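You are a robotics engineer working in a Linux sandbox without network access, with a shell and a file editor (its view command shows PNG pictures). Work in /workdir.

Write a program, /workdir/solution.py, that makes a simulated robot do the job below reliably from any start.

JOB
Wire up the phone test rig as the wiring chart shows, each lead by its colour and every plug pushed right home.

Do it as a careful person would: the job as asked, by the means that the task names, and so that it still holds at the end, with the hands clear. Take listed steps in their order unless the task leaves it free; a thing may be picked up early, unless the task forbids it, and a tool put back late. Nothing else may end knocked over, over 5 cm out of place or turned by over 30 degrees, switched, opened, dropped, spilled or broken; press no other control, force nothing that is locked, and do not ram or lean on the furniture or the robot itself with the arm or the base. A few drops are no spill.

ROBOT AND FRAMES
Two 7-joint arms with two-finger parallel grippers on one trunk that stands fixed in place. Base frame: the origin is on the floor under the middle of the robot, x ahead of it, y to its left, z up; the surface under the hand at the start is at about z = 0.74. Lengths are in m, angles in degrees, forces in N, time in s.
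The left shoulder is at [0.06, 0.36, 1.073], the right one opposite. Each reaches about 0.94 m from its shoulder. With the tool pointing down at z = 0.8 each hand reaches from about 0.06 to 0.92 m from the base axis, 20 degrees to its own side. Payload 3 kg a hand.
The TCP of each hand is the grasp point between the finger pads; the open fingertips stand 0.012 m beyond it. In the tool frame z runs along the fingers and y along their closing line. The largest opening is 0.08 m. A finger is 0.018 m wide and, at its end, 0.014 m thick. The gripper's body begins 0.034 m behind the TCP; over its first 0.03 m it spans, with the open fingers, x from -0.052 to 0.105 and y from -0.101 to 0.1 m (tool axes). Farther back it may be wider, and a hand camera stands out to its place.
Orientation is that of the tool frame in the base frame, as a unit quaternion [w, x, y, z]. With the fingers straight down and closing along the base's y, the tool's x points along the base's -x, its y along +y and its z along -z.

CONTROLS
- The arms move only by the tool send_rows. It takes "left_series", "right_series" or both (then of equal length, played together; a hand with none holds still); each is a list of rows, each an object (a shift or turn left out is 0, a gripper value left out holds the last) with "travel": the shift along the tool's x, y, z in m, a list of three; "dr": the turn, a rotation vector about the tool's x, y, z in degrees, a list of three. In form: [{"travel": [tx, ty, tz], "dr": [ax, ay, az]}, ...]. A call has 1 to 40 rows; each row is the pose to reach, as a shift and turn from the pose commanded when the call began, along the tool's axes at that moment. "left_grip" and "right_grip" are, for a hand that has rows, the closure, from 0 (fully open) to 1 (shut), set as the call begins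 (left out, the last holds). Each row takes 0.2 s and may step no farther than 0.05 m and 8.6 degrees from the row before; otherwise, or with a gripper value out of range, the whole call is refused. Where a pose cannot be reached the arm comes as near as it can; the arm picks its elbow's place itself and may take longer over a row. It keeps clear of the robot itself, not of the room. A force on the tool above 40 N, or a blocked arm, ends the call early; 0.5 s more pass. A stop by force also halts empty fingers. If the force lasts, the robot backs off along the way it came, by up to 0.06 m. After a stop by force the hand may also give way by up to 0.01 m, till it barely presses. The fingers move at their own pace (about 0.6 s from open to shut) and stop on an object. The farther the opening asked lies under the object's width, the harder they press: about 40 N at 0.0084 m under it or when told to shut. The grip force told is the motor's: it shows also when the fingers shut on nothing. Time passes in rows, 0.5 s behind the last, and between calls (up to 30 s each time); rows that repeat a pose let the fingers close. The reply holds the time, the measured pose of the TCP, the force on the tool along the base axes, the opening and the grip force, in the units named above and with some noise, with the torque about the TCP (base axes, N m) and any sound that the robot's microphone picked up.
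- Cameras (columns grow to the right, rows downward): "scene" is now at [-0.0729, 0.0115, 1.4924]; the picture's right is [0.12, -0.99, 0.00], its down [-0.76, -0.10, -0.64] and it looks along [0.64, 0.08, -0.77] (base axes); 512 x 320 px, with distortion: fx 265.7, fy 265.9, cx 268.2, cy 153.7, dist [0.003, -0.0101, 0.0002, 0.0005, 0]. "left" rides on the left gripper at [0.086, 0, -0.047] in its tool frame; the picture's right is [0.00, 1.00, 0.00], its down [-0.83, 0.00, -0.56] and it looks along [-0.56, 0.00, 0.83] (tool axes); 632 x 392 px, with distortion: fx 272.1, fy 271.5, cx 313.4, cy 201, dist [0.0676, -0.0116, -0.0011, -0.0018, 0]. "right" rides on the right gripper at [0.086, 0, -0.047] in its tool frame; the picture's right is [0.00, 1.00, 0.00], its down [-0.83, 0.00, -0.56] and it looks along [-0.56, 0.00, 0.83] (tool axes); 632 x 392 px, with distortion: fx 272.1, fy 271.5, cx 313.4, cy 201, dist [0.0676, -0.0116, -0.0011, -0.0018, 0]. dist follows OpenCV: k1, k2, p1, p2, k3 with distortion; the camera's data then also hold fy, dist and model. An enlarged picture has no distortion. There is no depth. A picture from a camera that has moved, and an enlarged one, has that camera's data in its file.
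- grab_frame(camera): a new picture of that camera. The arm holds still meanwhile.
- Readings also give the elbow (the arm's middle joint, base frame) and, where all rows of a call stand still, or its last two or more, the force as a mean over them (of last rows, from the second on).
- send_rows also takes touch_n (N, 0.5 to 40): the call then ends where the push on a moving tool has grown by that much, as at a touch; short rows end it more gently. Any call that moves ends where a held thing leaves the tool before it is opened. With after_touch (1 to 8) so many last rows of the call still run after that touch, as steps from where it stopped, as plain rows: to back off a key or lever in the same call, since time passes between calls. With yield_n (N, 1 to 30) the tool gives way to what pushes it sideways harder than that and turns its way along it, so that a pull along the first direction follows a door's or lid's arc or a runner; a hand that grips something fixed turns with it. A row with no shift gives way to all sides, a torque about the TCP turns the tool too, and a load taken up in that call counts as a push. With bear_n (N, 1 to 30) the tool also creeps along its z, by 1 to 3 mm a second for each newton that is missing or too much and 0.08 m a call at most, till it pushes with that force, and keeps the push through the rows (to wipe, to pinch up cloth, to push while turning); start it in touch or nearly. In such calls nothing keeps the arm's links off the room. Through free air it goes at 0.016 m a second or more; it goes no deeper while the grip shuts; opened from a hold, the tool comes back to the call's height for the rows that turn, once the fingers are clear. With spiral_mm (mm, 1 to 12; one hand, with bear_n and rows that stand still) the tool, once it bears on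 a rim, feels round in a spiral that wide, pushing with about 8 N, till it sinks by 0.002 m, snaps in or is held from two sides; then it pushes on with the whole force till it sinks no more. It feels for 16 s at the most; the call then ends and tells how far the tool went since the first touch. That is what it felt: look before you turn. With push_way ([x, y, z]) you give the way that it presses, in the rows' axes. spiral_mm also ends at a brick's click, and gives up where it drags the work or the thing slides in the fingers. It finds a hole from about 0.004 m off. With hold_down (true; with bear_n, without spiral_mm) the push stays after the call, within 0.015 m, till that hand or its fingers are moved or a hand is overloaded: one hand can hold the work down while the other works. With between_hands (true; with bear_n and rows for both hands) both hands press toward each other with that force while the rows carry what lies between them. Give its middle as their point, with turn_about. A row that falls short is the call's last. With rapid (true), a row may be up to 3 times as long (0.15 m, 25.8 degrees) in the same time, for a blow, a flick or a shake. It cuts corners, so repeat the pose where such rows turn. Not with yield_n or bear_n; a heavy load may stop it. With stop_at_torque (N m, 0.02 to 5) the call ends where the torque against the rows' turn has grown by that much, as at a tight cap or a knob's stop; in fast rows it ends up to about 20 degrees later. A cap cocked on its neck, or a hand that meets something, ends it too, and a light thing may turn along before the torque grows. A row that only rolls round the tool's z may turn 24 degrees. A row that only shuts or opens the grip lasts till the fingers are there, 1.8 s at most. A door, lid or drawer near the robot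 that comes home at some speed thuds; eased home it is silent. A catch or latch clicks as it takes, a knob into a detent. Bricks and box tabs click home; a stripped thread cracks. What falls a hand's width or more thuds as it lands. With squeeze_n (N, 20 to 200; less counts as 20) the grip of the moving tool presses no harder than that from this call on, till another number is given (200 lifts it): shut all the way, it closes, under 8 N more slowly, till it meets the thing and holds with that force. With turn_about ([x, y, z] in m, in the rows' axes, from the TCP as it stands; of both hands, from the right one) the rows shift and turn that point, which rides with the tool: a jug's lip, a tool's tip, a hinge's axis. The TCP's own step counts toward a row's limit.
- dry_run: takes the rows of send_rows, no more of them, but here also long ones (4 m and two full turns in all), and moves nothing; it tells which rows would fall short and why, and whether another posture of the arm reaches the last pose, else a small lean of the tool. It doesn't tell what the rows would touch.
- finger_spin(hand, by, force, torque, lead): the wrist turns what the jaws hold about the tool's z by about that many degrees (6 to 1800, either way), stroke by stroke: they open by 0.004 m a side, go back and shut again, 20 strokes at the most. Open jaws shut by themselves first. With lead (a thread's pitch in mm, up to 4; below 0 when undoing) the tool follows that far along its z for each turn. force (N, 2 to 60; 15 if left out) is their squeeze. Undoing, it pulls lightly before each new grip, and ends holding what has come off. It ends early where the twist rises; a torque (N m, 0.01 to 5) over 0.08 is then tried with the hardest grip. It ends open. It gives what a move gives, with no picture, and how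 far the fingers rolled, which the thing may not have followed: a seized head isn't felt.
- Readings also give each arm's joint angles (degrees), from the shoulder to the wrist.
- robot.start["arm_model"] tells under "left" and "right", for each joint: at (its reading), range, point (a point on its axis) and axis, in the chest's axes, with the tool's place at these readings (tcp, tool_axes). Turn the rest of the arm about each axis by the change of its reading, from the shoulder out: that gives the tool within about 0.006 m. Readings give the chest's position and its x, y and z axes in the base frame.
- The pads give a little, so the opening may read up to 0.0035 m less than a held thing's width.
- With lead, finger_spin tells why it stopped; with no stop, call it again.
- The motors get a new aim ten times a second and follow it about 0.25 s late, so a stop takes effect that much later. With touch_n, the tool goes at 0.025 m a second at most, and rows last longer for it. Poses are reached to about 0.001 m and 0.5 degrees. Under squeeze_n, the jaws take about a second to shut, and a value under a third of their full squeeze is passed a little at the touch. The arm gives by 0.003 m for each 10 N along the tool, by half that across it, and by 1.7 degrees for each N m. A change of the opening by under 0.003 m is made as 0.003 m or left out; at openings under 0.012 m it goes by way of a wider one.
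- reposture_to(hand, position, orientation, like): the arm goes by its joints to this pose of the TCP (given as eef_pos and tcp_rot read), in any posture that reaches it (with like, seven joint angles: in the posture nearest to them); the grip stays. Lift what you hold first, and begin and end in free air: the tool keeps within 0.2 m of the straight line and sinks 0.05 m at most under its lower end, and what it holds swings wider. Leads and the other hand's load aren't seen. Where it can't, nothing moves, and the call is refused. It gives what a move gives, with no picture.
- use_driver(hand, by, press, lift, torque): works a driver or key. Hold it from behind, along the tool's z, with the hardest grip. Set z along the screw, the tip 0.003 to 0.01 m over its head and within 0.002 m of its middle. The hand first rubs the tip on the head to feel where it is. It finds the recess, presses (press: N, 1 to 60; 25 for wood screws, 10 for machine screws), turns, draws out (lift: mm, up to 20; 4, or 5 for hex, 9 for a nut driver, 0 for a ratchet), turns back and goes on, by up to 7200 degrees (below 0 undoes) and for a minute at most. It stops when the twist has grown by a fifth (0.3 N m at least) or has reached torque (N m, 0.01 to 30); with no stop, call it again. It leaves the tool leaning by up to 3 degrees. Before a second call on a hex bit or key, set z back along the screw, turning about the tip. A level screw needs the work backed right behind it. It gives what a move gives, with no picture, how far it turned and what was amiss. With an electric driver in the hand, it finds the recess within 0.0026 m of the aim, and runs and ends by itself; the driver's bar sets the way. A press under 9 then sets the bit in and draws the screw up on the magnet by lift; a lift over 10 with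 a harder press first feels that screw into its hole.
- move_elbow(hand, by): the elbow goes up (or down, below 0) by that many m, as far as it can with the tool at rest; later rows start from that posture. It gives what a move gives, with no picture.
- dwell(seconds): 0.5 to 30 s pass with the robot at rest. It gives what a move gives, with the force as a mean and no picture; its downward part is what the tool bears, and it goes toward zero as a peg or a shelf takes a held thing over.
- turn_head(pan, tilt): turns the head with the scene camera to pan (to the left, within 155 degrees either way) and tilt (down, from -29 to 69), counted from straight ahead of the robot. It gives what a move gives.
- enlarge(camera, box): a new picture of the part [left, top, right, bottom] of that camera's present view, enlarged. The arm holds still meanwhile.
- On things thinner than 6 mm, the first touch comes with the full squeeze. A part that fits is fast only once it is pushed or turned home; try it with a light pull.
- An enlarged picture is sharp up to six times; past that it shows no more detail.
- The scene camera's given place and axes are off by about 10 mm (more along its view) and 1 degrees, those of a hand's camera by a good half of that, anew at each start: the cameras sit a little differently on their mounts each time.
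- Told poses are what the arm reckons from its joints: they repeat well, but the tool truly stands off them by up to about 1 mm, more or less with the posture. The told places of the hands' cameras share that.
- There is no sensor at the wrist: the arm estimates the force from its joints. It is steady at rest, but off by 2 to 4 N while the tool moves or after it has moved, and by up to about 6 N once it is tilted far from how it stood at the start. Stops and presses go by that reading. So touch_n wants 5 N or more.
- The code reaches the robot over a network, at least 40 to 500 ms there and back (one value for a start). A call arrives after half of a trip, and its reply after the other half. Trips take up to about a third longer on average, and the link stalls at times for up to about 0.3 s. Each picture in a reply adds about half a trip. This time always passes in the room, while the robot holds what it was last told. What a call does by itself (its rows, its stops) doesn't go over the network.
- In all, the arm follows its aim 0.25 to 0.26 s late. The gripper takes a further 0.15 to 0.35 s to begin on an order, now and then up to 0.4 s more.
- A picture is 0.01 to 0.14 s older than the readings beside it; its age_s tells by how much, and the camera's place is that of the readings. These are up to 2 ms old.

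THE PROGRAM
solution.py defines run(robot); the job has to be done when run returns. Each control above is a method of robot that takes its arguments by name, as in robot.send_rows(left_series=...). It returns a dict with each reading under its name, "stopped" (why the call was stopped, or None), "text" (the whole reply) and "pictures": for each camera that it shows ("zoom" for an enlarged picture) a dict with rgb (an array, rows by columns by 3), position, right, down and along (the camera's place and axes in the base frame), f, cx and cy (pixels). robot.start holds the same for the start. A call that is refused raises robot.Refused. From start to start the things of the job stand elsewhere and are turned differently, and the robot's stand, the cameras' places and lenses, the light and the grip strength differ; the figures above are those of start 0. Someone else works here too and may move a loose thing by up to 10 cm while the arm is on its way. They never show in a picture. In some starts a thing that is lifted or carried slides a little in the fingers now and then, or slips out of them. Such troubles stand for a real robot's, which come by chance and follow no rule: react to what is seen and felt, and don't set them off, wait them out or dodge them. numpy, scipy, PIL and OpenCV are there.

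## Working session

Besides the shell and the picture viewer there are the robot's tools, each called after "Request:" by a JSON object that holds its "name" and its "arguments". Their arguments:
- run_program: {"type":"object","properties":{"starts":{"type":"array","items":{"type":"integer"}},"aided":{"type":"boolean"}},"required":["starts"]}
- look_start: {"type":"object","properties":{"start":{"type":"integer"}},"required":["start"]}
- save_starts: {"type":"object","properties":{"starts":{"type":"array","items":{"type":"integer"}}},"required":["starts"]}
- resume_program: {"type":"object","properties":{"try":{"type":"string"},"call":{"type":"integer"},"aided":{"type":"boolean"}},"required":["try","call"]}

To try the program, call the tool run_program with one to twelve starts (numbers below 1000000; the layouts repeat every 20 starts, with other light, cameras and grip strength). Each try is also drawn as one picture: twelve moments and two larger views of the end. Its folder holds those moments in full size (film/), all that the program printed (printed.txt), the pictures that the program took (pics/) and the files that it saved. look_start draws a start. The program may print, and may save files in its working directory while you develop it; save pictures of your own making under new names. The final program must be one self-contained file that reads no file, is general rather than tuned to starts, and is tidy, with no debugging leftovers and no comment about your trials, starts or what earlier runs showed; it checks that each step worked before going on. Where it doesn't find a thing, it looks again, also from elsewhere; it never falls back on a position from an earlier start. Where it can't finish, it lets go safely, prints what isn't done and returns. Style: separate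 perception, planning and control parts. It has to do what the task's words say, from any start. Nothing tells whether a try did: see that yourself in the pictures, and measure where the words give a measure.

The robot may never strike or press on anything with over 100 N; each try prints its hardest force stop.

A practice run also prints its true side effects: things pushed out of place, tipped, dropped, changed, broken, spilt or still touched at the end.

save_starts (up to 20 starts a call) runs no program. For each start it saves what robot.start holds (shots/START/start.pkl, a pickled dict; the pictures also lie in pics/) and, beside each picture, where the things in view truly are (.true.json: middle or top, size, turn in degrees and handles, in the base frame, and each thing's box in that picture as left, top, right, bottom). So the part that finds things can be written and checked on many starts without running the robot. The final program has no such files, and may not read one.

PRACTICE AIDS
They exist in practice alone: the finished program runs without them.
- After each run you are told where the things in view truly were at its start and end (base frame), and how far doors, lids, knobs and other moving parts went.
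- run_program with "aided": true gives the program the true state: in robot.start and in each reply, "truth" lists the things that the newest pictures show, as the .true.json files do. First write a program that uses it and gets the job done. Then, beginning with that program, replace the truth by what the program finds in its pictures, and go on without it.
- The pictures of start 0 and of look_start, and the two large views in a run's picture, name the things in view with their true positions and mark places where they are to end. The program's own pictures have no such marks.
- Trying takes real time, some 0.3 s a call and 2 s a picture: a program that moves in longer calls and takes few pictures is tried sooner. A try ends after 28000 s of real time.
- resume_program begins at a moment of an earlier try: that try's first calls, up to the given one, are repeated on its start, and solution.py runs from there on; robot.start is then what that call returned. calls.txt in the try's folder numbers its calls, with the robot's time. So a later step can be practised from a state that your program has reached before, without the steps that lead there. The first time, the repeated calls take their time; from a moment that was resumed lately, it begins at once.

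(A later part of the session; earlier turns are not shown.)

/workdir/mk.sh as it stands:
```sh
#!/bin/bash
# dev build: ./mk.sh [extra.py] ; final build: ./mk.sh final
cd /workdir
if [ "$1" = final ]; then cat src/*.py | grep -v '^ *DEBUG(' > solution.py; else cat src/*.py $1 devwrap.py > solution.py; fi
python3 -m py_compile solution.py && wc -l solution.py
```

```bash
cd /workdir && ./mk.sh && cat src/50_control.py
```

```text
2022 solution.py


# ======================================================================
# Control: one arm
# ======================================================================

class Mishap(Exception):
    """A step didn't work; the job goes on from a new look."""


class Arm:
    """Moves one hand to poses in the room, and takes its camera's pictures."""

    def __init__(self, robot, side):
        self.robot, self.side, self.reading = robot, side, robot.start
        self.kinematics = Kinematics(robot.start, side)
        self.aim = self.pose
        self.mount = self.sockets = None
        self.sounds = []

    @property
    def pose(self):
        w, x, y, z = self.reading[self.side + "_tcp_rot"]
        return Pose(np.array(self.reading[self.side + "_eef_pos"]), Rotation.from_quat([x, y, z, w]).as_matrix())

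    @property
    def joints(self):
        return np.array(self.reading[self.side + "_joint angles"])

    @property
    def force(self):
        return np.array(self.reading[self.side + "_contact_force"])

    @property
    def opening(self):
        return self.reading[self.side + "_finger_gap"]

    def play(self, poses, opening=None, **options):
        """Sends the poses as rows; returns why the arm was stopped, if it was."""
        for first in range(0, len(poses), 40):
            part = poses[first:first + 40]
            call = {self.side + "_series": [{"travel": self.aim.local(pose.position).tolist(),
                                             "dr": self.aim.turn_to(pose).tolist()} for pose in part]}
            if opening is not None:
                call[self.side + "_grip"] = float(np.clip(1 - opening / 0.08, 0, 1))
            try:
                self.reading = self.robot.send_rows(**call, **options)
            except self.robot.Refused as refusal:
                return str(refusal)
            self.aim = part[-1]
            self.sounds += [sound for sound in ("pop", "snap") if sound in str(self.reading.get("heard"))]
            if self.reading["stopped"]:
                self.aim = self.pose
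                return self.reading["stopped"]
        return None

    def follow(self, path, opening=None, near=0.0, **options):
        """Goes along the path, and checks that the hand got to its end, or that `near` to it where it was stopped."""
        stopped = self.play(path, opening, **options)
        off = np.linalg.norm(self.pose.position - path[-1].position)
        if off > (near if stopped else 0.012) or np.linalg.norm(self.pose.turn_to(path[-1])) > 4:
            DEBUG("short", at=self.pose.position, goal=path[-1].position, turn=self.pose.turn_to(path[-1]), joints=self.joints, f=self.force)
            raise Mishap(f"the {self.side} hand {'was stopped' if stopped else 'fell short'}")

    def move(self, *goals, opening=None, step=0.045, rest=1):
        self.follow(self.aim.path_to(goals, step) + rest * [goals[-1]], opening)

    def carry(self, *goals, near=0.0):
        """Moves slowly, and stops where a cable holds the hand back."""
        self.follow(self.aim.path_to(goals, 0.02, 6.0) + [goals[-1]], near=near, touch_n=12)

    def lower(self, goal, opening=None):
        """Comes down on the goal, the last of the way slowly. A cable under the fingers may hold them up a little."""
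        high, low = (at_height(goal, min(goal.position[2] + above, self.aim.position[2])) for above in (0.016, 0.002))
        path = self.aim.path_to([high], 0.02) + high.path_to([low], 0.004) + low.path_to([goal], 0.0008)
        self.follow(path + [goal], opening, 0.008, touch_n=12)
        if self.pose.position[2] > goal.position[2] + 0.0015:
            self.move(self.pose)

    def climb(self):
        """Rises out of the cables' reach. Where one has caught on a finger, goes its way till it slips off."""
        for _ in range(8):
            if self.aim.position[2] > FREE_Z - 0.02:
                return
            idle, low = self.force, at_height(self.aim, max(self.aim.position[2], TABLE_Z + 0.13))
            if not self.play(self.aim.path_to([low, at_height(Pose(low.position, attitude()), FREE_Z)], 0.02, 6.0), touch_n=12):
                return
            pull = unit((self.force - idle) * [1, 1, 0])
            DEBUG("hooked", at=self.pose.position, f=self.force - idle)
            slack = at_height(self.aim, max(self.aim.position[2] - 0.05, TABLE_Z + 0.125))
            self.play(self.aim.path_to([slack, slack.shifted(0.05 * pull)], 0.02), 0.05, touch_n=12)
        raise Mishap(f"a cable holds the {self.side} hand")

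    def settle(self):
        """With nothing pressing on the hand, takes its measured pose for the commanded one where the two have parted."""
        if np.linalg.norm(self.pose.position - self.aim.position) > 0.001 or np.linalg.norm(self.pose.turn_to(self.aim)) > 0.5:
            self.aim = self.pose

    def set_fingers(self, opening):
        self.play(3 * [self.aim], opening)

    def take_posture(self, joints):
        """High above the table, swings the arm to these joint angles."""
        if abs(joints - self.joints).max() < 3:
            return
        goal = self.kinematics.forward(joints)[0]
        x, y, z, w = Rotation.from_matrix(goal.rotation).as_quat()
        try:
            self.reading = self.robot.reposture_to(hand=self.side, position=goal.position.tolist(),
                                                   orientation=[w, x, y, z], like=joints.tolist())
        except self.robot.Refused as refusal:
            print(f"The {self.side} arm keeps its posture: {refusal}")
        self.aim = self.pose

    def posture_for(self, goals):
        return self.kinematics.best_posture(self.joints, goals)

    def reaches(self, goal):
        joints, _ = self.kinematics.follow(self.joints, self.pose.path_to([goal]))
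        return self.kinematics.follow(joints, [goal])[1] > 10

    def look(self, point=None, zoom=1.0):
        """A view from the hand's camera, enlarged round the point if there is one."""
        if point is None:
            return View(self.robot.grab_frame(camera=self.side)["pictures"][self.side], self.mount)
        right, down, along = (self.pose.rotation @ CAMERA_AXES).T
        told = {**self.robot.start["pictures"][self.side],
                "position": self.pose.place(CAMERA_PLACE), "right": right, "down": down, "along": along}
        box = View(told, self.mount).box_round(point, zoom)
        return View(self.robot.enlarge(camera=self.side, box=box)["pictures"]["zoom"], self.mount)

    def fingers(self, margin):
        return [self.pose.place(box_points(*box)) for box in finger_boxes(self.opening, margin)]


# ======================================================================
# Control: one plug
# ======================================================================

# Where to feel for the socket's mouth, to the left of and above the aim.
PROBES = 0.001 * np.array([[0, 0, 0], [0, 0, 1.4], [0, 0, -1.4], [0, 1.2, 0], [0, -1.2, 0], [0, 0, 2.8]])


class Handling:
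    """Takes one end of a lead with one hand, and plugs it in or moves it aside."""

    def __init__(self, arm, k, colour, devices, obstacles, neighbours):
        self.arm, self.socket, self.place, self.colour = arm, SOCKETS[k], arm.sockets[k], colour
        self.kind, self.shape = self.socket.kind, SHAPES[self.socket.kind]
        self.devices, self.obstacles = devices, obstacles
        self.room = min([abs(other.offset - self.socket.offset) - SHAPES[other.kind].width / 2 for other in neighbours] + [1.0])
        self.idle_force, self.earlier_sounds = arm.force, len(arm.sounds)
        # Only a long tip holds its plug in the socket before it has passed the catch.
        self.sticks = self.shape.tip > CATCH + 0.003

    def loose_fit(self, play):
        """The opening that leaves the plug in its socket this much play, as far as its neighbours allow."""
        return float(np.clip(2 * (self.room - 0.015), self.shape.width + 0.0025, self.shape.width + play))

    def route(self, goal, lowest=0.0, opening=0.0):
        return self.obstacles.route(self.arm.aim, goal, max(self.arm.opening, opening), lowest)

    def hover_over(self, pose, opening):
        self.arm.move(*self.route(pose.shifted(HOVER * EZ), pose.position[2] + 2 * HOVER, opening), opening=opening)
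        self.arm.settle()

    def aim_anew(self, plug, grasp):
        """The plug as the hand's camera shows it now, and the grasp moved along where it shows clearly."""
        seen = refit_plug(self.arm.look(middle_of(plug), 3), plug)
        shift, ahead = middle_of(seen) - middle_of(plug), heading(plug.yaw)
        DEBUG("hover", d=shift * 1000, yaw=seen.yaw - plug.yaw, q=seen.score)
        if seen.score < 0.5:
            return plug._replace(score=seen.score), grasp
        # A plug that lies a little high seems to lie further ahead.
        shift -= np.clip(0.7 * shift @ ahead, -0.003, 0.003) * ahead
        return plug._replace(front=plug.front + shift, score=seen.score), grasp._replace(pose=grasp.pose.shifted(shift))

    def sweep_in(self, grasp):
        """Slides the shut fingers in just above the plug and opens them there, which pushes hanging cables aside."""
        above = grasp.pose.shifted((self.shape.height + 0.0025) * EZ)
        self.arm.move(at_height(above, self.arm.aim.position[2]).shifted(grasp.entry), rest=0)
        self.arm.lower(above.shifted(grasp.entry))
        self.arm.carry(at_height(above, self.arm.aim.position[2]))
        self.arm.set_fingers(grasp.opening)

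    def take(self, plug, grasp):
        """Grasps the lead, if it still lies there. Returns the grasp as it was made."""
        arm, by_body, sweeps = self.arm, grasp.width > CABLE_WIDTH, grasp.entry is not None
        self.hover_over(grasp.pose, 0.0 if sweeps else grasp.opening)
        if by_body:
            plug, grasp = self.aim_anew(plug, grasp)
            if plug.score < 0.35:
                raise Mishap(f"the {self.colour} plug is no longer where it was")
        if sweeps:
            self.sweep_in(grasp)
            if by_body:
                plug, grasp = self.aim_anew(plug, grasp)
        arm.lower(grasp.pose, grasp.opening)
        arm.set_fingers(0.0)
        miss = arm.pose.position - grasp.pose.position
        DEBUG("gripped", gap=arm.opening, force=arm.force, err=miss * 1000)
        least, most = (grasp.width - 0.0028, grasp.width + 0.0005) if by_body else (0.0005, 0.012)
        if not least < arm.opening < most:
            arm.set_fingers(grasp.opening)
            raise Mishap(f"the fingers didn't close on the {self.colour} lead alone")
        return grasp._replace(pose=grasp.pose.shifted(miss), reach=grasp.reach - miss @ heading(grasp.yaw))

    def holds_plug(self):
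        return self.arm.opening > self.shape.width - 0.0035

    def check_held(self):
        if not self.holds_plug():
            raise Mishap(f"the {self.colour} plug slipped out of the fingers")

    def lay_down(self, spot, opening):
        """Puts the lead down there, but not close to the rig."""
        spot = spot.shifted(min(self.place[0] - 0.06 - spot.position[0], 0) * EX)
        way = self.route(spot.shifted(0.025 * EZ), self.arm.aim.position[2])
        self.arm.carry(*way, spot.shifted(0.003 * EZ), near=0.012)
        self.arm.set_fingers(opening)

    def shift(self, plug, step):
        """Moves the lead aside along the step's way."""
        grasp = self.take(plug, step.grasp)
        try:
            self.arm.carry(*lifting(grasp), *step.way, near=0.012)
        except Mishap:
            self.lay_down(grasp.pose, grasp.opening)
            raise
        self.arm.set_fingers(grasp.opening)

    def sight(self, hold, lowest):
        """Holds the plug a little under the socket's line, where one picture shows both. Returns both as seen."""
        arm, below = self.arm, 0.008 if hold.lean > 22 else 0.005
        arm.carry(*self.route(seated_pose(self.place, hold).shifted([-self.shape.tip - 0.018, 0, -below]), lowest))
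        arm.settle()
        self.check_held()
        self.idle_force = arm.force
        view = arm.look(held_frame(arm.pose, hold).place([-0.012, 0, 0.001]), 3.5)
        hold = measure_hold(view, arm.pose, self.colour, self.kind, hold)
        if hold is None or not self.devices.lets_push(self.place, hold, self.kind, CATCH + 0.004):
            raise Mishap(f"the {self.colour} plug sits badly in the fingers")
        view.hide(*arm.fingers(0.0008), held_frame(arm.pose, hold).place(body_points(self.shape) * [1, 1.1, 1.1]))
        place = find_socket(view, self.place, self.kind, 0.003, whole=False)
        return self.place if place is None else place, hold

    def snapped(self):
        return self.arm.sounds[self.earlier_sounds:][-1:] == ["snap"]

    def probe(self, seat):
        """Feeds the tip forward till it is held up. Returns how far from home that was."""
        arm, tip = self.arm, self.shape.tip
        arm.move(seat.shifted(-(tip + 0.003) * EX), step=0.005)
        self.check_held()
        DEBUG("early", push=self.idle_force[0] - arm.force[0])
        if self.idle_force[0] - arm.force[0] > 14:
            raise Mishap(f"the {self.colour} plug met the rig too early")
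        arm.aim, self.idle_force = arm.pose, arm.force
        for short in np.r_[np.arange(tip - 0.004, 0.003, -0.003), 0.0015]:
            stopped = arm.play(arm.aim.path_to([seat.shifted(-short * EX)], 0.0015))
            out, push = seat.position[0] - arm.pose.position[0], self.idle_force[0] - arm.force[0]
            DEBUG("probe", at=(arm.pose.position - seat.position) * 1000, push=push, heard=arm.reading.get("heard"))
            if self.snapped() or stopped or (push > 7 and out > (tip + CATCH) / 2):
                break
        return 0.0 if self.snapped() else out

    def mouths(self, seat, probes):
        """Feels for the socket's mouth round the aim. Yields the seated pose whenever the tip may be in it."""
        arm, tip, outs = self.arm, self.shape.tip, []
        arm.move(seat.shifted(-(tip + 0.008) * EX), step=0.006, rest=0)
        for offset in probes:
            outs.append(self.probe(seat.shifted(offset)))
            if outs[-1] < (tip + CATCH) / 2 or not self.sticks:
                yield seat.shifted(offset)
            arm.move(seat.shifted(offset - (tip + 0.003) * EX), step=0.004, rest=0)
        if self.sticks and min(outs) < np.median(outs) - 0.0012:
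            seat = seat.shifted(probes[np.argmin(outs)])
            self.probe(seat)
            yield seat

    def press(self, seat, most, enough=lambda: False):
        """Pushes ever harder, up to that force or a little past the seat, and keeps the hand on the socket's line."""
        arm = self.arm
        for _ in range(10):
            miss, force = arm.pose.position - seat.position, arm.force - self.idle_force
            if enough() or -force[0] > most or miss[0] > 0.0025:
                return
            ahead = np.clip((most + 3 + force[0]) / 3000, 0.001, 0.0027)
            aside = np.clip(0.00015 * force[1:] - 0.6 * miss[1:] + [0, 0.1 * ahead], -0.0012, 0.0012)
< truncated lines 291-389 >
...et(self.protruding)

    def fly(self, arm, goal, rest=1):
        """Goes to a pose high above the table, in another posture where the arm has wound itself up."""
        arm.climb()
        try:
            arm.move(goal, rest=rest)
        except Mishap:
            if arm.pose.position[2] < FREE_Z - 0.05:
                raise
            arm.take_posture(arm.kinematics.plain_posture(goal))
            arm.move(goal, rest=rest)
        arm.settle()

    def park(self, arm):
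        self.fly(arm, Pose(np.array([0.40, 0.5 if arm.side == "left" else -0.5, 1.05]), attitude()), rest=0)

    def look_down(self, arm, point=None):
        """Puts the hand's camera above the point, or above its half of the table."""
        if point is None:
            aside, back = VIEWPOINTS[self.misses[arm.side] % len(VIEWPOINTS)]
            point = self.meter + [-0.13 - back, (0.196 if arm.side == "left" else -0.149) + aside, 0]
        place = np.array([min(point[0], self.meter[0] - 0.08), point[1], TABLE_Z + 0.33])
        poses = [camera_pose(place, attitude(0, lean)) for lean in (-25, -15, -5)]
        self.fly(arm, next(filter(arm.reaches, poses), poses[-1]), rest=2)

    # ---- getting to know the rig

    def study_scene(self):
        """Finds the rig and reads the chart, with the head turned anew where that fails."""
        for look in ((), (0, 42), (15, 35), (-15, 35), (0, 30)):
            if look:
                self.robot.turn_head(pan=look[0], tilt=look[1])
            view = View(self.robot.grab_frame(camera="scene")["pictures"]["scene"])
            self.meter = find_meter(view)
            if self.meter is not None:
                box = view.box_round(chart_place(self.meter), 2.8)
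                self.colours = read_chart(View(self.robot.enlarge(camera="scene", box=box)["pictures"]["zoom"]), self.meter)
                if self.colours:
                    self.mates = [next(n for n, other in enumerate(self.colours) if other == colour and n != k)
                                  for k, colour in enumerate(self.colours)]
                    return
        raise Mishap("the rig or its chart wasn't found")

    def calibrate(self, arm):
        """Looks at the sockets from five sides, which tells where they are and how the hand's camera sits."""
        pictures = []
        for offset in (0.155, 0.10, 0.2):
            middle = self.meter + (offset if arm.side == "left" else -offset) * EY
            poses = [looking_at(middle + above * EZ, attitude(yaw, lean), distance) for yaw, lean, distance, above in
                     ((0, 0, 0.2, 0.01), (30, 15, 0.2, 0.01), (0, 32, 0.2, 0.03), (-30, 15, 0.2, 0.01), (0, 15, 0.25, 0.01))]
            self.look_down(arm)
            posture = arm.posture_for(poses)
            if posture is not None:
                arm.take_posture(posture)
            for pose in poses:
                if not arm.play(arm.aim.path_to([pose]) + 3 * [pose], opening=0.08):
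                    pictures.append(arm.look(middle, 1.5).picture)
                arm.settle()
            found = calibrate(pictures, self.meter)
            if found:
                arm.mount, arm.sockets = found
                self.meter = arm.sockets.mean(0) - np.mean([socket.offset for socket in SOCKETS]) * EY
                return
        raise Mishap(f"the {arm.side} hand didn't find the sockets")

    # ---- looking at the leads

    def sockets_of(self, arm):
        return [k for k, socket in enumerate(SOCKETS) if socket.hand == arm.side]

    def plug_of(self, arm, k):
        """The plug for this socket, in it or loose, or None where it isn't known."""
        if k in self.in_sockets():
            return Plug(self.colours[k], SOCKETS[k].kind, arm.sockets[k], 0.0, 1.0)
        return self.loose.get(k)

    def traced(self, arm, table, k):
        """The plug for this socket as found by following the cable from the lead's other plug, or None."""
        mate = self.plug_of(arm, self.mates[k])
        return mate and table.far_end(mate, SOCKETS[k].kind)

    def table_view(self, arm):
        plugs = [box_points(*plugged_box(arm.sockets[k], SOCKETS[k].kind, 0.002)) for k in self.in_sockets()]
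        return arm.look().hide(*arm.fingers(0.002), *plugs)

    def planner(self, arm, table, second=None):
        plugged = [self.plug_of(arm, k) for k in self.in_sockets()]
        return Planner(table, self.devices(arm), self.obstacles(arm), arm.posture_for, plugged, self.tried, second)

    def check_seats(self, arm, sockets):
        """Looks which of these sockets have their plugs home, and which need another push. A fine gap gets two at most."""
        outs = {k: measure_seat(arm.look(arm.sockets[k] - 0.015 * EX, 5), self.colours[k], SOCKETS[k].kind, arm.sockets[k])
                for k in sockets}
        proud = {k for k in out_of_line(outs) if self.pushes[k] < 2}
        for k, out in outs.items():
            self.plugged.discard(k)
            self.protruding.pop(k, None)
            if out is not None and out < 0.0015 and k not in proud:
                self.plugged.add(k)
                self.doubtful.discard(k)
            elif out is not None:
                self.protruding[k] = out

    def find_ends(self, arm, table, sockets, closeups):
        """The loose plugs for these sockets of one lead, each made sure of in an enlarged picture."""
        colour, kinds, finds = self.colours[sockets[0]], [SOCKETS[k].kind for k in sockets], []
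        guesses = distinct([plug for kind in dict.fromkeys(kinds) for plug in table.find_plugs(colour, kind)])
        for guess in guesses[:len(sockets) + 2]:
            closeups.append(arm.look(middle_of(guess), 4))
            fits = {kind: fit_as(closeups[-1], guess, kind) for kind in set(kinds)}
            best = max(fits.values(), key=lambda plug: plug.score)
            DEBUG("plug", colour=colour, q={kind: round(fit.score, 2) for kind, fit in fits.items()}, at=best.front[:2], yaw=best.yaw, coarse=guess.score)
            if best.score > 0.55 and not any(overlaps(best, find[0]) for find in finds):
                finds.append([fits[kind] for kind in kinds])
            if len(finds) == len(sockets):
                break
        return {sockets[n]: plug for n, plug in match_ends(finds, arm.sockets[sockets])}

    def note_order(self, arm, table):
        """Notes which plugs had better be taken before each of this hand's.

        These are the plugs in its lead's loop, those of a lead in the way, those of a lead that its cable would sweep
        along, and those for the sockets across which it would sweep that lead.
        """
        planner, ends = self.planner(arm, table), [self.plug_of(arm, n) for n in self.in_sockets() | set(self.loose)]
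        self.too_early[self.sockets_of(arm)] = 0
        for k in set(self.sockets_of(arm)) & set(self.loose):
            plug, mate, place = self.loose[k], self.loose.get(self.mates[k]), arm.sockets[k]
            right, left = sorted((plug.front[1], place[1]))
            passed = {end.colour for end in ends if right < end.front[1] < left} - {plug.colour}
            swept, blockers = {colour for colour in passed if table.runs_under(plug, colour)}, planner.blockers(plug, place)
            for n, other in self.loose.items():
                self.too_early[k, n] = max(
                    1.0 * (other.colour != plug.colour and mate is not None and table.encloses([plug, mate], other)),
                    0.25 * (n != k and other.colour in blockers),
                    4 * abs(place[1] - other.front[1]) * (other.colour in swept and right < other.front[1] < left),
                    4 * abs(place[1] - arm.sockets[n, 1]) * bool(swept and right < arm.sockets[n, 1] < left))

    def survey(self, arm):
        """Looks for the plugs of this hand's open sockets, and how they lie to each other."""
        self.look_down(arm)
        if any("pop" in other.sounds for other in self.arms.values()):
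            self.doubtful |= self.plugged
        for other in self.arms.values():
            other.sounds.clear()
        self.check_seats(arm, [k for k in self.sockets_of(arm) if k in self.doubtful])
        view, closeups = self.table_view(arm), []
        table = TableMap(view, self.meter)
        if self.misses[arm.side] % len(VIEWPOINTS) == 0:
            self.bulky[arm.side] = [box for corners in table.bulky for box in printer_boxes(*corners)]
        wanted = [k for k in self.sockets_of(arm) if k not in self.in_sockets()]
        self.loose = {k: plug for k, plug in self.loose.items() if k not in self.sockets_of(arm)}
        for colour in dict.fromkeys(self.colours[k] for k in wanted):
            self.loose.update(self.find_ends(arm, table, [k for k in wanted if self.colours[k] == colour], closeups))
        for k in wanted:
            plug = self.loose.get(k) or self.traced(arm, table, k)
            if plug:
                self.loose[k] = plug
        for k in self.in_sockets() & set(self.sockets_of(arm)):
            self.cables[k] = table.plugged_cable(self.plug_of(arm, k))[:, :2]
        self.note_order(arm, TableMap(view, self.meter, closeups))
        DEBUG("survey", side=arm.side, loose=sorted(self.loose), early=[(int(a), int(b), float(self.too_early[a, b])) for a, b in np.argwhere(self.too_early)], bulky=[np.round([low[0] - self.meter[0], low[1], high[1]], 3) for low, high in self.bulky[arm.side]])

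    def map_round(self, arm, plug, aside=0.0):
        """A map of the table from above the plug, or from that far beside it, and the enlarged picture in it."""
        across = heading(plug.yaw + (90 if plug.yaw > 0 else -90))
        self.look_down(arm, middle_of(plug) + aside * across)
        closeup = arm.look(middle_of(plug) - 0.025 * heading(plug.yaw), 2.6)
        return TableMap(self.table_view(arm), self.meter, [closeup]), closeup

    def look_closely(self, arm, k):
        """The socket's plug, with a score of 0 where only its cable shows clearly, and a planner.

        A lead that has been handled before may not lie flat, so it is also looked at from aside.
        """
        plug = self.loose.pop(k)
        second = self.map_round(arm, plug, 0.09)[0] if self.tries[k] > 1 else None
        table, closeup = self.map_round(arm, plug)
        seen = refit_plug(closeup, plug)
        DEBUG("close", d=(seen.front - plug.front) * 1000, yaw=seen.yaw - plug.yaw, q=seen.score, was=plug.score)
        if seen.score < (0.5 if plug.score else 0.65):
            seen = self.traced(arm, table, k) or plug._replace(score=0.0)
            if np.linalg.norm(seen.front - plug.front) > 0.04 or len(table.trace_cable(seen)) < 10:
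                raise Mishap(f"the {plug.colour} plug is no longer where it was")
        return seen, self.planner(arm, table, second)

    # ---- the whole job

    def ranking(self, arm):
        """The open sockets, the one that is best served next first."""
        costs = order_costs(arm.sockets, self.mates, self.loose, self.plugged, self.cables, arm.side, self.too_early)
        costs += 0.3 * np.maximum(self.tries - 2, 0)
        costs += [-1.0 if k in self.protruding else 2.0 * (k not in self.loose) for k in range(len(SOCKETS))]
        DEBUG("costs", c=costs)
        return [int(k) for k in np.argsort(costs) if k not in self.plugged]

    def serve(self, arm, k):
        """One step towards getting this socket its plug."""
        self.tries[k] += 1
        neighbours = [SOCKETS[n] for n in self.in_sockets() - {k}]
        handling = Handling(arm, k, self.colours[k], self.devices(arm), self.obstacles(arm, k), neighbours)
        if k in self.protruding:
            DEBUG("STEP", k=k, shift=None, again=1)
            self.pushes[k] += 1
            self.doubtful.add(k)
            home = handling.press_again(self.protruding.pop(k))
        elif k in self.loose:
            plug, planner = self.look_closely(arm, k)
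            mate = self.mates[k]
            step = planner.next_step(plug, arm.sockets[k], self.plug_of(arm, mate), np.sign(k - mate))
            DEBUG("STEP", k=k, shift=step and step.way and step.way[-1].position, grasp=step and tuple(np.round([*step.grasp[1:6], step.grasp.cost], 3)), entry=step and step.grasp.entry, draw=step and np.linalg.norm(step.grasp.draw), bl=step and step.grasp.blockers, at=plug.front)
            if step is None:
                raise Mishap(f"the {self.colours[k]} lead can't be reached")
            arm.take_posture(step.posture)
            self.tried.append(step)
            if step.way:
                handling.shift(plug, step)
                return
            self.doubtful.add(k)
            home = handling.plug_in(plug, step)
        else:
            self.misses[arm.side] += 1
            raise Mishap(f"the plug for the {SOCKETS[k].name} socket wasn't found")
        if home:
            self.plugged.add(k)
            self.doubtful.discard(k)
            self.misses[arm.side] = 0
        handling.rise()

    def let_go(self, arm):
        """After a mishap, stops pressing and lets go of what the fingers may hold."""
        arm.aim = arm.pose
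        arm.set_fingers(max(arm.opening + 0.004, 0.016))

    def change_to(self, arm, side):
        if side != arm.side:
            self.park(arm)
        return self.arms[side]

    def run(self):
        for arm in self.arms.values():
            self.park(arm)
        self.study_scene()
        for side in ("right", "left"):
            arm = self.change_to(arm, side)
            self.calibrate(arm)
            self.survey(arm)
        for count in range(MOST_STEPS):
            try:
                if len(self.plugged) == len(SOCKETS):
                    for side in sorted(self.arms, key=lambda side: side != arm.side):
                        arm = self.change_to(arm, side)
                        self.look_down(arm)
                        self.check_seats(arm, self.sockets_of(arm))
                    if len(self.plugged) == len(SOCKETS):
                        break
                if count:
                    self.survey(arm)
                wanted = self.ranking(arm)
                if wanted and SOCKETS[wanted[0]].hand != arm.side:
                    arm = self.change_to(arm, SOCKETS[wanted[0]].hand)
                    self.survey(arm)
                    wanted = [k for k in self.ranking(arm) if k in self.sockets_of(arm)]
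                if wanted:
                    self.serve(arm, wanted[0])
            except Mishap as mishap:
                print(f"Going on from a new look: {mishap}.")
                DEBUG("MISHAP", what=str(mishap))
                self.let_go(arm)
        self.park(arm)


def run(robot):
    wiring = Wiring(robot)
    try:
        wiring.run()
    except Mishap as mishap:
        print(f"Stopped: {mishap}.")
    missing = [socket.name for k, socket in enumerate(SOCKETS) if k not in wiring.plugged]
    print(f"Not plugged in: {', '.join(missing)}." if missing else "All twelve plugs are home.")
```

Request:
{"name": "run_program", "arguments": {"starts": [104,13,10,9,0,1,2,18,3,5], "aided": true}}

```text
start 104: the program ran to its end; ended at 924 s after 510 calls; force stops 0; side effects: none; picture: runs/042_start104/film.png
truly, at the start (base frame, m): blue lead middle [0.492, 0.331, 0.742]; blue phone plug middle [0.599, 0.36, 0.744], turned -89.0 degrees; blue usb plug middle [0.6, 0.304, 0.744], turned -89.0 degrees; red lead middle [0.407, 0.077, 0.742]; red banana plug middle [0.519, 0.101, 0.745], turned -92.0 degrees; red banana plug middle [0.517, 0.045, 0.745], turned -92.0 degrees; black lead middle [0.434, 0.232, 0.742]; black banana plug middle [0.549, 0.233, 0.745], turned -104.0 degrees; black banana plug middle [0.536, 0.179, 0.745], turned -104.0 degrees; white lead middle [0.539, 0.036, 0.742]; white usb plug middle [0.614, 0.105, 0.744], turned -119.0 degrees; white phone plug middle [0.587, 0.056, 0.744], turned -119.0 degrees; yellow lead middle [0.389, -0.221, 0.742]; yellow usb plug middle [0.477, -0.153, 0.744], turned -67.0 degrees; yellow power plug middle [0.5, -0.204, 0.745], turned -67.0 degrees; green lead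 middle [0.518, -0.226, 0.743]
truly, at the end (base frame, m): blue lead middle [0.535, 0.268, 0.759]; blue phone plug middle [0.641, 0.311, 0.776], turned -90.0 degrees; blue usb plug middle [0.641, 0.23, 0.776], turned -90.0 degrees; red lead middle [0.535, 0.126, 0.758]; red banana plug middle [0.643, 0.178, 0.776], turned -90.0 degrees; red banana plug middle [0.643, 0.072, 0.776], turned -90.0 degrees; black lead middle [0.534, 0.084, 0.759]; black banana plug middle [0.643, 0.136, 0.776], turned -90.0 degrees; black banana plug middle [0.643, 0.034, 0.776], turned -90.0 degrees; white lead middle [0.553, -0.11, 0.761]; white usb plug middle [0.641, -0.008, 0.776], turned -90.0 degrees; white phone plug middle [0.641, -0.137, 0.776], turned -91.0 degrees; yellow lead middle [0.549, -0.159, 0.759]; yellow usb plug middle [0.641, -0.048, 0.776], turned -90.0 degrees; yellow power plug middle [0.642, -0.271, 0.776], turned -90.0 degrees; green lead middle [0.536, -0.201, 0.758]
All twelve plugs are home.

start 13: the program ran to its end; ended at 973 s after 485 calls; force stops 0; side effects: none; picture: runs/042_start13/film.png
truly, at the start (base frame, m): blue lead middle [0.506, 0.363, 0.742]; blue phone plug middle [0.61, 0.402, 0.744], turned -84.0 degrees; blue usb plug middle [0.616, 0.346, 0.744], turned -84.0 degrees; red lead middle [0.464, 0.105, 0.744]; red banana plug middle [0.576, 0.109, 0.745], turned -99.0 degrees; red banana plug middle [0.567, 0.054, 0.745], turned -99.0 degrees; black lead middle [0.471, 0.182, 0.742]; black banana plug middle [0.572, 0.237, 0.745], turned -76.0 degrees; black banana plug middle [0.586, 0.182, 0.745], turned -76.0 degrees; white lead middle [0.388, 0.085, 0.742]; white usb plug middle [0.499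, 0.075, 0.744], turned -110.0 degrees; white phone plug middle [0.48, 0.023, 0.744], turned -110.0 degrees; yellow lead middle [0.433, -0.28, 0.742]; yellow usb plug middle [0.531, -0.227, 0.744], turned -76.0 degrees; yellow power plug middle [0.545, -0.281, 0.745], turned -76.0 degrees; green lead middle [0.393, -0.107, 0.742]
truly, at the end (base frame, m): blue lead middle [0.535, 0.268, 0.759]; blue phone plug middle [0.641, 0.311, 0.776], turned -90.0 degrees; blue usb plug middle [0.641, 0.23, 0.776], turned -90.0 degrees; red lead middle [0.553, 0.083, 0.761]; red banana plug middle [0.643, 0.178, 0.776], turned -90.0 degrees; red banana plug middle [0.643, 0.072, 0.776], turned -90.0 degrees; black lead middle [0.534, 0.083, 0.76]; black banana plug middle [0.643, 0.136, 0.776], turned -90.0 degrees; black banana plug middle [0.643, 0.034, 0.776], turned -90.0 degrees; white lead middle [0.542, -0.05, 0.758]; white usb plug middle [0.641, -0.008, 0.776], turned -91.0 degrees; white phone plug middle [0.641, -0.137, 0.776], turned -91.0 degrees; yellow lead middle [0.548, -0.159, 0.762]; yellow usb plug middle [0.641, -0.048, 0.776], turned -90.0 degrees; yellow power plug middle [0.642, -0.271, 0.776], turned -90.0 degrees; green lead middle [0.534, -0.194, 0.758]
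All twelve plugs are home.

start 10: the program ran to its end; ended at 975 s after 441 calls; force stops 0; side effects: none; picture: runs/042_start10/film.png
truly, at the start (base frame, m): blue lead middle [0.376, 0.188, 0.742]; blue phone plug middle [0.486, 0.204, 0.744], turned -96.0 degrees; blue usb plug middle [0.48, 0.149, 0.744], turned -96.0 degrees; red lead middle [0.415, -0.139, 0.743]; red banana plug middle [0.498, -0.061, 0.745], turned -66.0 degrees; red banana plug middle [0.526, -0.11, 0.745], turned -61.0 degrees; black lead middle [0.411, 0.079, 0.742]; black banana plug middle [0.525, 0.091, 0.745], turned -98.0 degrees; black banana plug middle [0.517, 0.036, 0.745], turned -98.0 degrees; white lead middle [0.334, -0.164, 0.743]; white usb plug middle [0.439, -0.128, 0.745], turned -86.0 degrees; white phone plug middle [0.442, -0.175, 0.745], turned -82.0 degrees; yellow lead middle [0.439, -0.399, 0.743]; yellow usb plug middle [0.545, -0.401, 0.744], turned -105.0 degrees; yellow power plug middle [0.541, -0.458, 0.745], turned -108.0 degrees; green lead middle [0.398, -0.334, 0.743]
truly, at the end (base frame, m): blue lead middle [0.485, 0.119, 0.76]; blue phone plug middle [0.591, 0.161, 0.776], turned -90.0 degrees; blue usb plug middle [0.591, 0.08, 0.776], turned -90.0 degrees; red lead middle [0.511, -0.075, 0.76]; red banana plug middle [0.593, 0.028, 0.776], turned -90.0 degrees; red banana plug middle [0.593, -0.078, 0.776], turned -90.0 degrees; black lead middle [0.485, -0.061, 0.758]; black banana plug middle [0.593, -0.014, 0.776], turned -90.0 degrees; black banana plug middle [0.593, -0.116, 0.776], turned -90.0 degrees; white lead middle [0.51, -0.175, 0.764]; white usb plug middle [0.591, -0.158, 0.776], turned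 -90.0 degrees; white phone plug middle [0.591, -0.287, 0.776], turned -92.0 degrees; yellow lead middle [0.504, -0.307, 0.767]; yellow usb plug middle [0.591, -0.198, 0.776], turned -90.0 degrees; yellow power plug middle [0.592, -0.421, 0.776], turned -91.0 degrees; green lead middle [0.516, -0.297, 0.765]
All twelve plugs are home.

start 9: the program ran to its end; ended at 780 s after 476 calls; force stops 1, the hardest at 40 N; side effects: none; picture: runs/042_start9/film.png
truly, at the start (base frame, m): blue lead middle [0.421, 0.249, 0.742]; blue phone plug middle [0.525, 0.288, 0.744], turned -84.0 degrees; blue usb plug middle [0.531, 0.232, 0.744], turned -84.0 degrees; red lead middle [0.46, 0.078, 0.742]; red banana plug middle [0.575, 0.086, 0.745], turned -100.0 degrees; red banana plug middle [0.564, 0.031, 0.745], turned -100.0 degrees; black lead middle [0.379, 0.14, 0.742]; black banana plug middle [0.482, 0.19, 0.745], turned -78.0 degrees; black banana plug middle [0.494, 0.135, 0.745], turned -79.0 degrees; white lead middle [0.359, -0.129, 0.742]; white usb plug middle [0.442, -0.055, 0.744], turned -63.0 degrees; white phone plug middle [0.468, -0.105, 0.744], turned -63.0 degrees; yellow lead middle [0.357, -0.319, 0.743]; yellow usb plug middle [0.448, -0.255, 0.745], turned -69.0 degrees; yellow power plug middle [0.469, -0.306, 0.745], turned -69.0 degrees; green lead middle [0.469, -0.249, 0.742]
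truly, at the end (base frame, m): blue lead middle [0.485, 0.219, 0.76]; blue phone plug middle [0.591, 0.261, 0.776], turned -90.0 degrees; blue usb plug middle [0.591, 0.18, 0.776], turned -90.0 degrees; red lead middle [0.485, 0.076, 0.758]; red banana plug middle [0.593, 0.128, 0.776], turned -90.0 degrees; red banana plug middle [0.593, 0.022, 0.776], turned -90.0 degrees; black lead middle [0.484, 0.034, 0.759]; black banana plug middle [0.593, 0.086, 0.776], turned -91.0 degrees; black banana plug middle [0.593, -0.016, 0.776], turned -90.0 degrees; white lead middle [0.488, -0.124, 0.759]; white usb plug middle [0.591, -0.058, 0.776], turned -90.0 degrees; white phone plug middle [0.591, -0.187, 0.776], turned -90.0 degrees; yellow lead middle [0.498, -0.21, 0.761]; yellow usb plug middle [0.591, -0.098, 0.776], turned -89.0 degrees; yellow power plug middle [0.592, -0.321, 0.776], turned -91.0 degrees; green lead middle [0.485, -0.252, 0.757]
Going on from a new look: the fingers didn't close on the green lead alone.
All twelve plugs are home.

start 0: the program ran to its end; ended at 1613 s after 842 calls; force stops 0; side effects: none; picture: runs/042_start0/film.png
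truly, at the start (base frame, m): blue lead middle [0.577, 0.336, 0.742]; blue phone plug middle [0.681, 0.297, 0.744], turned -125.0 degrees; blue usb plug middle [0.649, 0.251, 0.744], turned -125.0 degrees; red lead middle [0.539, 0.069, 0.742]; red banana plug middle [0.653, 0.059, 0.745], turned -110.0 degrees; red banana plug middle [0.634, 0.006, 0.745], turned -108.0 degrees; black lead middle [0.521, 0.089, 0.745]; black banana plug middle [0.6, 0.174, 0.745], turned -54.0 degrees; black banana plug middle [0.628, 0.127, 0.746], turned -54.0 degrees; white lead middle [0.538, -0.062, 0.742]; white usb plug middle [0.648, -0.044, 0.744], turned -96.0 degrees; white phone plug middle [0.642, -0.1, 0.744], turned -96.0 degrees; yellow lead middle [0.405, -0.211, 0.742]; yellow usb plug middle [0.517, -0.206, 0.744], turned -102.0 degrees; yellow power plug middle [0.506, -0.261, 0.745], turned -102.0 degrees; green lead middle [0.522, -0.215, 0.743]
truly, at the end (base frame, m): blue lead middle [0.585, 0.218, 0.76]; blue phone plug middle [0.691, 0.261, 0.776], turned -90.0 degrees; blue usb plug middle [0.691, 0.18, 0.776], turned -90.0 degrees; red lead middle [0.585, 0.076, 0.758]; red banana plug middle [0.693, 0.128, 0.776], turned -90.0 degrees; red banana plug middle [0.693, 0.022, 0.776], turned -90.0 degrees; black lead middle [0.585, 0.037, 0.758]; black banana plug middle [0.693, 0.086, 0.776], turned -90.0 degrees; black banana plug middle [0.693, -0.016, 0.776], turned -91.0 degrees; white lead middle [0.622, -0.181, 0.763]; white usb plug middle [0.691, -0.058, 0.776], turned -89.0 degrees; white phone plug middle [0.689, -0.194, 0.769], turned -71.0 degrees; yellow lead middle [0.61, -0.233, 0.768]; yellow usb plug middle [0.69, -0.099, 0.776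], turned -86.0 degrees; yellow power plug middle [0.691, -0.321, 0.776], turned -90.0 degrees; green lead middle [0.61, -0.268, 0.76]
Going on from a new look: the white plug slipped out of the fingers.
Going on from a new look: the white plug slipped out of the fingers.
Going on from a new look: the white plug slipped out of the fingers.
Going on from a new look: the white plug slipped out of the fingers.
Going on from a new look: the white plug slipped out of the fingers.
Going on from a new look: the white plug slipped out of the fingers.
Going on from a new look: the white plug slipped out of the fingers.
Going on from a new look: the white plug slipped out of the fingers.
Going on from a new look: the white plug slipped out of the fingers.
Going on from a new look: the white plug slipped out of the fingers.
Going on from a new look: the white plug slipped out of the fingers.
Going on from a new look: the white plug slipped out of the fingers.
Going on from a new look: the white plug slipped out of the fingers.
Going on from a new look: the white plug slipped out of the fingers.
Going on from a new look: the white plug slipped out of the fingers.
Going on from a new look: the white plug slipped out of the fingers.
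Going on from a new look: the white plug slipped out of the fingers.
Going on from a new look: the white plug slipped out of the fingers.
Going on from a new look: the white plug slipped out of the fingers.
Going on from a new look: the white plug slipped out of the fingers.
Going on from a new look: the white plug slipped out of the fingers.
Going on from a new look: the white plug slipped out of the fingers.
Going on from a new look: the white plug slipped out of the fingers.
Going on from a new look: the white plug slipped out of the fingers.
Going on from a new look: the white plug slipped out of the fingers.
Going on from a new look: the white plug slipped out of the fingers.
Not plugged in: red phone.

start 1: the program ran to its end; ended at 721 s after 430 calls; force stops 0; side effects: none; picture: runs/042_start1/film.png
truly, at the start (base frame, m): blue lead middle [0.532, 0.383, 0.742]; blue phone plug middle [0.637, 0.42, 0.744], turned -85.0 degrees; blue usb plug middle [0.641, 0.364, 0.744], turned -85.0 degrees; red lead middle [0.532, 0.165, 0.742]; red banana plug middle [0.643, 0.138, 0.745], turned -118.0 degrees; red banana plug middle [0.617, 0.088, 0.745], turned -118.0 degrees; black lead middle [0.505, 0.28, 0.742]; black banana plug middle [0.616, 0.252, 0.745], turned -119.0 degrees; black banana plug middle [0.59, 0.203, 0.745], turned -119.0 degrees; white lead middle [0.54, -0.012, 0.742]; white usb plug middle [0.64, 0.037, 0.744], turned -79.0 degrees; white phone plug middle [0.65, -0.018, 0.744], turned -79.0 degrees; yellow lead middle [0.489, -0.142, 0.743]; yellow usb plug middle [0.594, -0.173, 0.745], turned -120.0 degrees; yellow power plug middle [0.571, -0.222, 0.745], turned -121.0 degrees; green lead middle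 [0.545, -0.115, 0.743]
truly, at the end (base frame, m): blue lead middle [0.585, 0.319, 0.759]; blue phone plug middle [0.691, 0.361, 0.776], turned -89.0 degrees; blue usb plug middle [0.691, 0.28, 0.776], turned -90.0 degrees; red lead middle [0.585, 0.167, 0.759]; red banana plug middle [0.693, 0.228, 0.776], turned -90.0 degrees; red banana plug middle [0.693, 0.122, 0.776], turned -90.0 degrees; black lead middle [0.587, 0.154, 0.758]; black banana plug middle [0.693, 0.186, 0.776], turned -90.0 degrees; black banana plug middle [0.693, 0.084, 0.776], turned -90.0 degrees; white lead middle [0.588, -0.025, 0.758]; white usb plug middle [0.691, 0.042, 0.776], turned -90.0 degrees; white phone plug middle [0.691, -0.087, 0.776], turned -90.0 degrees; yellow lead middle [0.599, -0.108, 0.761]; yellow usb plug middle [0.691, 0.002, 0.776], turned -89.0 degrees; yellow power plug middle [0.692, -0.221, 0.776], turned -91.0 degrees; green lead middle [0.585, -0.15, 0.758]
All twelve plugs are home.

start 2: the program ran to its end; ended at 824 s after 499 calls; force stops 0; side effects: none; picture: runs/042_start2/film.png
truly, at the start (base frame, m): blue lead middle [0.362, 0.335, 0.742]; blue phone plug middle [0.468, 0.371, 0.744], turned -86.0 degrees; blue usb plug middle [0.472, 0.315, 0.744], turned -86.0 degrees; red lead middle [0.377, 0.201, 0.744]; red banana plug middle [0.487, 0.174, 0.745], turned -117.0 degrees; red banana plug middle [0.462, 0.125, 0.745], turned -118.0 degrees; black lead middle [0.463, 0.247, 0.743]; black banana plug middle [0.573, 0.284, 0.745], turned -86.0 degrees; black banana plug middle [0.576, 0.229, 0.745], turned -87.0 degrees; white lead middle [0.429, 0.098, 0.742]; white usb plug middle [0.539, 0.078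, 0.744], turned -115.0 degrees; white phone plug middle [0.514, 0.027, 0.744], turned -115.0 degrees; yellow lead middle [0.461, -0.288, 0.742]; yellow usb plug middle [0.545, -0.214, 0.744], turned -63.0 degrees; yellow power plug middle [0.571, -0.263, 0.745], turned -63.0 degrees; green lead middle [0.414, -0.092, 0.742]
truly, at the end (base frame, m): blue lead middle [0.485, 0.318, 0.76]; blue phone plug middle [0.591, 0.361, 0.776], turned -90.0 degrees; blue usb plug middle [0.591, 0.28, 0.776], turned -90.0 degrees; red lead middle [0.486, 0.163, 0.759]; red banana plug middle [0.593, 0.228, 0.776], turned -90.0 degrees; red banana plug middle [0.593, 0.122, 0.776], turned -90.0 degrees; black lead middle [0.485, 0.147, 0.76]; black banana plug middle [0.593, 0.186, 0.776], turned -90.0 degrees; black banana plug middle [0.593, 0.084, 0.776], turned -90.0 degrees; white lead middle [0.487, -0.022, 0.759]; white usb plug middle [0.591, 0.042, 0.776], turned -90.0 degrees; white phone plug middle [0.591, -0.087, 0.776], turned -90.0 degrees; yellow lead middle [0.498, -0.109, 0.762]; yellow usb plug middle [0.591, 0.001, 0.776], turned -88.0 degrees; yellow power plug middle [0.592, -0.221, 0.776], turned -90.0 degrees; green lead middle [0.485, -0.146, 0.757]
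All twelve plugs are home.

start 18: the program ran to its end; ended at 906 s after 494 calls; force stops 0; side effects: none; picture: runs/042_start18/film.png
truly, at the start (base frame, m): blue lead middle [0.414, 0.232, 0.742]; blue phone plug middle [0.524, 0.244, 0.744], turned -98.0 degrees; blue usb plug middle [0.517, 0.189, 0.744], turned -98.0 degrees; red lead middle [0.496, 0.037, 0.743]; red banana plug middle [0.606, -0.002, 0.745], turned -120.0 degrees; red banana plug middle [0.571, -0.048, 0.745], turned -123.0 degrees; black lead middle [0.448, 0.086, 0.743]; black banana plug middle [0.559, 0.116, 0.745], turned -88.0 degrees; black banana plug middle [0.56, 0.064, 0.746], turned -89.0 degrees; white lead middle [0.517, -0.187, 0.742]; white usb plug middle [0.628, -0.179, 0.744], turned -100.0 degrees; white phone plug middle [0.618, -0.234, 0.744], turned -100.0 degrees; yellow lead middle [0.448, -0.344, 0.742]; yellow usb plug middle [0.554, -0.308, 0.744], turned -86.0 degrees; yellow power plug middle [0.559, -0.363, 0.745], turned -86.0 degrees; green lead middle [0.385, -0.179, 0.743]
truly, at the end (base frame, m): blue lead middle [0.535, 0.169, 0.76]; blue phone plug middle [0.641, 0.211, 0.776], turned -90.0 degrees; blue usb plug middle [0.641, 0.13, 0.776], turned -90.0 degrees; red lead middle [0.535, 0.029, 0.759]; red banana plug middle [0.643, 0.078, 0.776], turned -90.0 degrees; red banana plug middle [0.643, -0.028, 0.776], turned -90.0 degrees; black lead middle [0.535, -0.02, 0.758]; black banana plug middle [0.643, 0.036, 0.776], turned -90.0 degrees; black banana plug middle [0.643, -0.066, 0.776], turned -90.0 degrees; white lead middle [0.537, -0.172, 0.758]; white usb plug middle [0.641, -0.109, 0.776], turned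 -89.0 degrees; white phone plug middle [0.641, -0.237, 0.776], turned -91.0 degrees; yellow lead middle [0.548, -0.255, 0.76]; yellow usb plug middle [0.64, -0.149, 0.776], turned -86.0 degrees; yellow power plug middle [0.641, -0.37, 0.776], turned -92.0 degrees; green lead middle [0.544, -0.311, 0.758]
All twelve plugs are home.

start 3: the program ran to its end; ended at 803 s after 453 calls; force stops 0; side effects: none; picture: runs/042_start3/film.png
truly, at the start (base frame, m): blue lead middle [0.448, 0.308, 0.742]; blue phone plug middle [0.556, 0.28, 0.744], turned -119.0 degrees; blue usb plug middle [0.529, 0.231, 0.744], turned -119.0 degrees; red lead middle [0.462, 0.082, 0.742]; red banana plug middle [0.578, 0.074, 0.745], turned -112.0 degrees; red banana plug middle [0.556, 0.022, 0.745], turned -112.0 degrees; black lead middle [0.415, 0.184, 0.742]; black banana plug middle [0.526, 0.156, 0.745], turned -118.0 degrees; black banana plug middle [0.5, 0.107, 0.745], turned -118.0 degrees; white lead middle [0.446, -0.195, 0.742]; white usb plug middle [0.523, -0.118, 0.744], turned -64.0 degrees; white phone plug middle [0.555, -0.165, 0.744], turned -60.0 degrees; yellow lead middle [0.36, -0.321, 0.742]; yellow usb plug middle [0.471, -0.307, 0.744], turned -97.0 degrees; yellow power plug middle [0.464, -0.362, 0.745], turned -97.0 degrees; green lead middle [0.385, -0.226, 0.743]
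truly, at the end (base frame, m): blue lead middle [0.485, 0.218, 0.759]; blue phone plug middle [0.591, 0.261, 0.776], turned -89.0 degrees; blue usb plug middle [0.591, 0.18, 0.776], turned -90.0 degrees; red lead middle [0.485, 0.069, 0.758]; red banana plug middle [0.593, 0.128, 0.776], turned -90.0 degrees; red banana plug middle [0.593, 0.022, 0.776], turned -90.0 degrees; black lead middle [0.484, 0.033, 0.76]; black banana plug middle [0.593, 0.086, 0.776], turned -90.0 degrees; black banana plug middle [0.593, -0.016, 0.776], turned -90.0 degrees; white lead middle [0.488, -0.121, 0.759]; white usb plug middle [0.591, -0.058, 0.776], turned -90.0 degrees; white phone plug middle [0.591, -0.187, 0.776], turned -90.0 degrees; yellow lead middle [0.498, -0.21, 0.764]; yellow usb plug middle [0.591, -0.098, 0.776], turned -89.0 degrees; yellow power plug middle [0.592, -0.321, 0.776], turned -90.0 degrees; green lead middle [0.485, -0.244, 0.758]
All twelve plugs are home.

start 5: the program ran to its end; ended at 710 s after 432 calls; force stops 0; side effects: none; picture: runs/042_start5/film.png
truly, at the start (base frame, m): blue lead middle [0.353, 0.27, 0.743]; blue phone plug middle [0.441, 0.331, 0.744], turned -70.0 degrees; blue usb plug middle [0.47, 0.271, 0.744], turned -80.0 degrees; red lead middle [0.393, 0.093, 0.742]; red banana plug middle [0.489, 0.156, 0.745], turned -71.0 degrees; red banana plug middle [0.507, 0.102, 0.745], turned -71.0 degrees; black lead middle [0.442, 0.26, 0.742]; black banana plug middle [0.557, 0.275, 0.745], turned -95.0 degrees; black banana plug middle [0.55, 0.219, 0.745], turned -95.0 degrees; white lead middle [0.35, -0.001, 0.743]; white usb plug middle [0.456, 0.031, 0.744], turned -86.0 degrees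; white phone plug middle [0.457, -0.01, 0.745], turned -82.0 degrees; yellow lead middle [0.391, -0.218, 0.742]; yellow usb plug middle [0.501, -0.197, 0.744], turned -94.0 degrees; yellow power plug middle [0.498, -0.252, 0.745], turned -94.0 degrees; green lead middle [0.426, -0.06, 0.742]
truly, at the end (base frame, m): blue lead middle [0.485, 0.323, 0.759]; blue phone plug middle [0.591, 0.361, 0.776], turned -90.0 degrees; blue usb plug middle [0.591, 0.28, 0.776], turned -90.0 degrees; red lead middle [0.485, 0.175, 0.758]; red banana plug middle [0.593, 0.228, 0.776], turned -90.0 degrees; red banana plug middle [0.593, 0.122, 0.776], turned -90.0 degrees; black lead middle [0.484, 0.133, 0.759]; black banana plug middle [0.593, 0.186, 0.776], turned -90.0 degrees; black banana plug middle [0.593, 0.084, 0.776], turned -90.0 degrees; white lead middle [0.488, -0.021, 0.758]; white usb plug middle [0.591, 0.042, 0.776], turned -90.0 degrees; white phone plug middle [0.591, -0.087, 0.776], turned -90.0 degrees; yellow lead middle [0.498, -0.11, 0.763]; yellow usb plug middle [0.591, 0.002, 0.776], turned -89.0 degrees; yellow power plug middle [0.592, -0.221, 0.776], turned -90.0 degrees; green lead middle [0.485, -0.144, 0.758]
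All twelve plugs are home.
```

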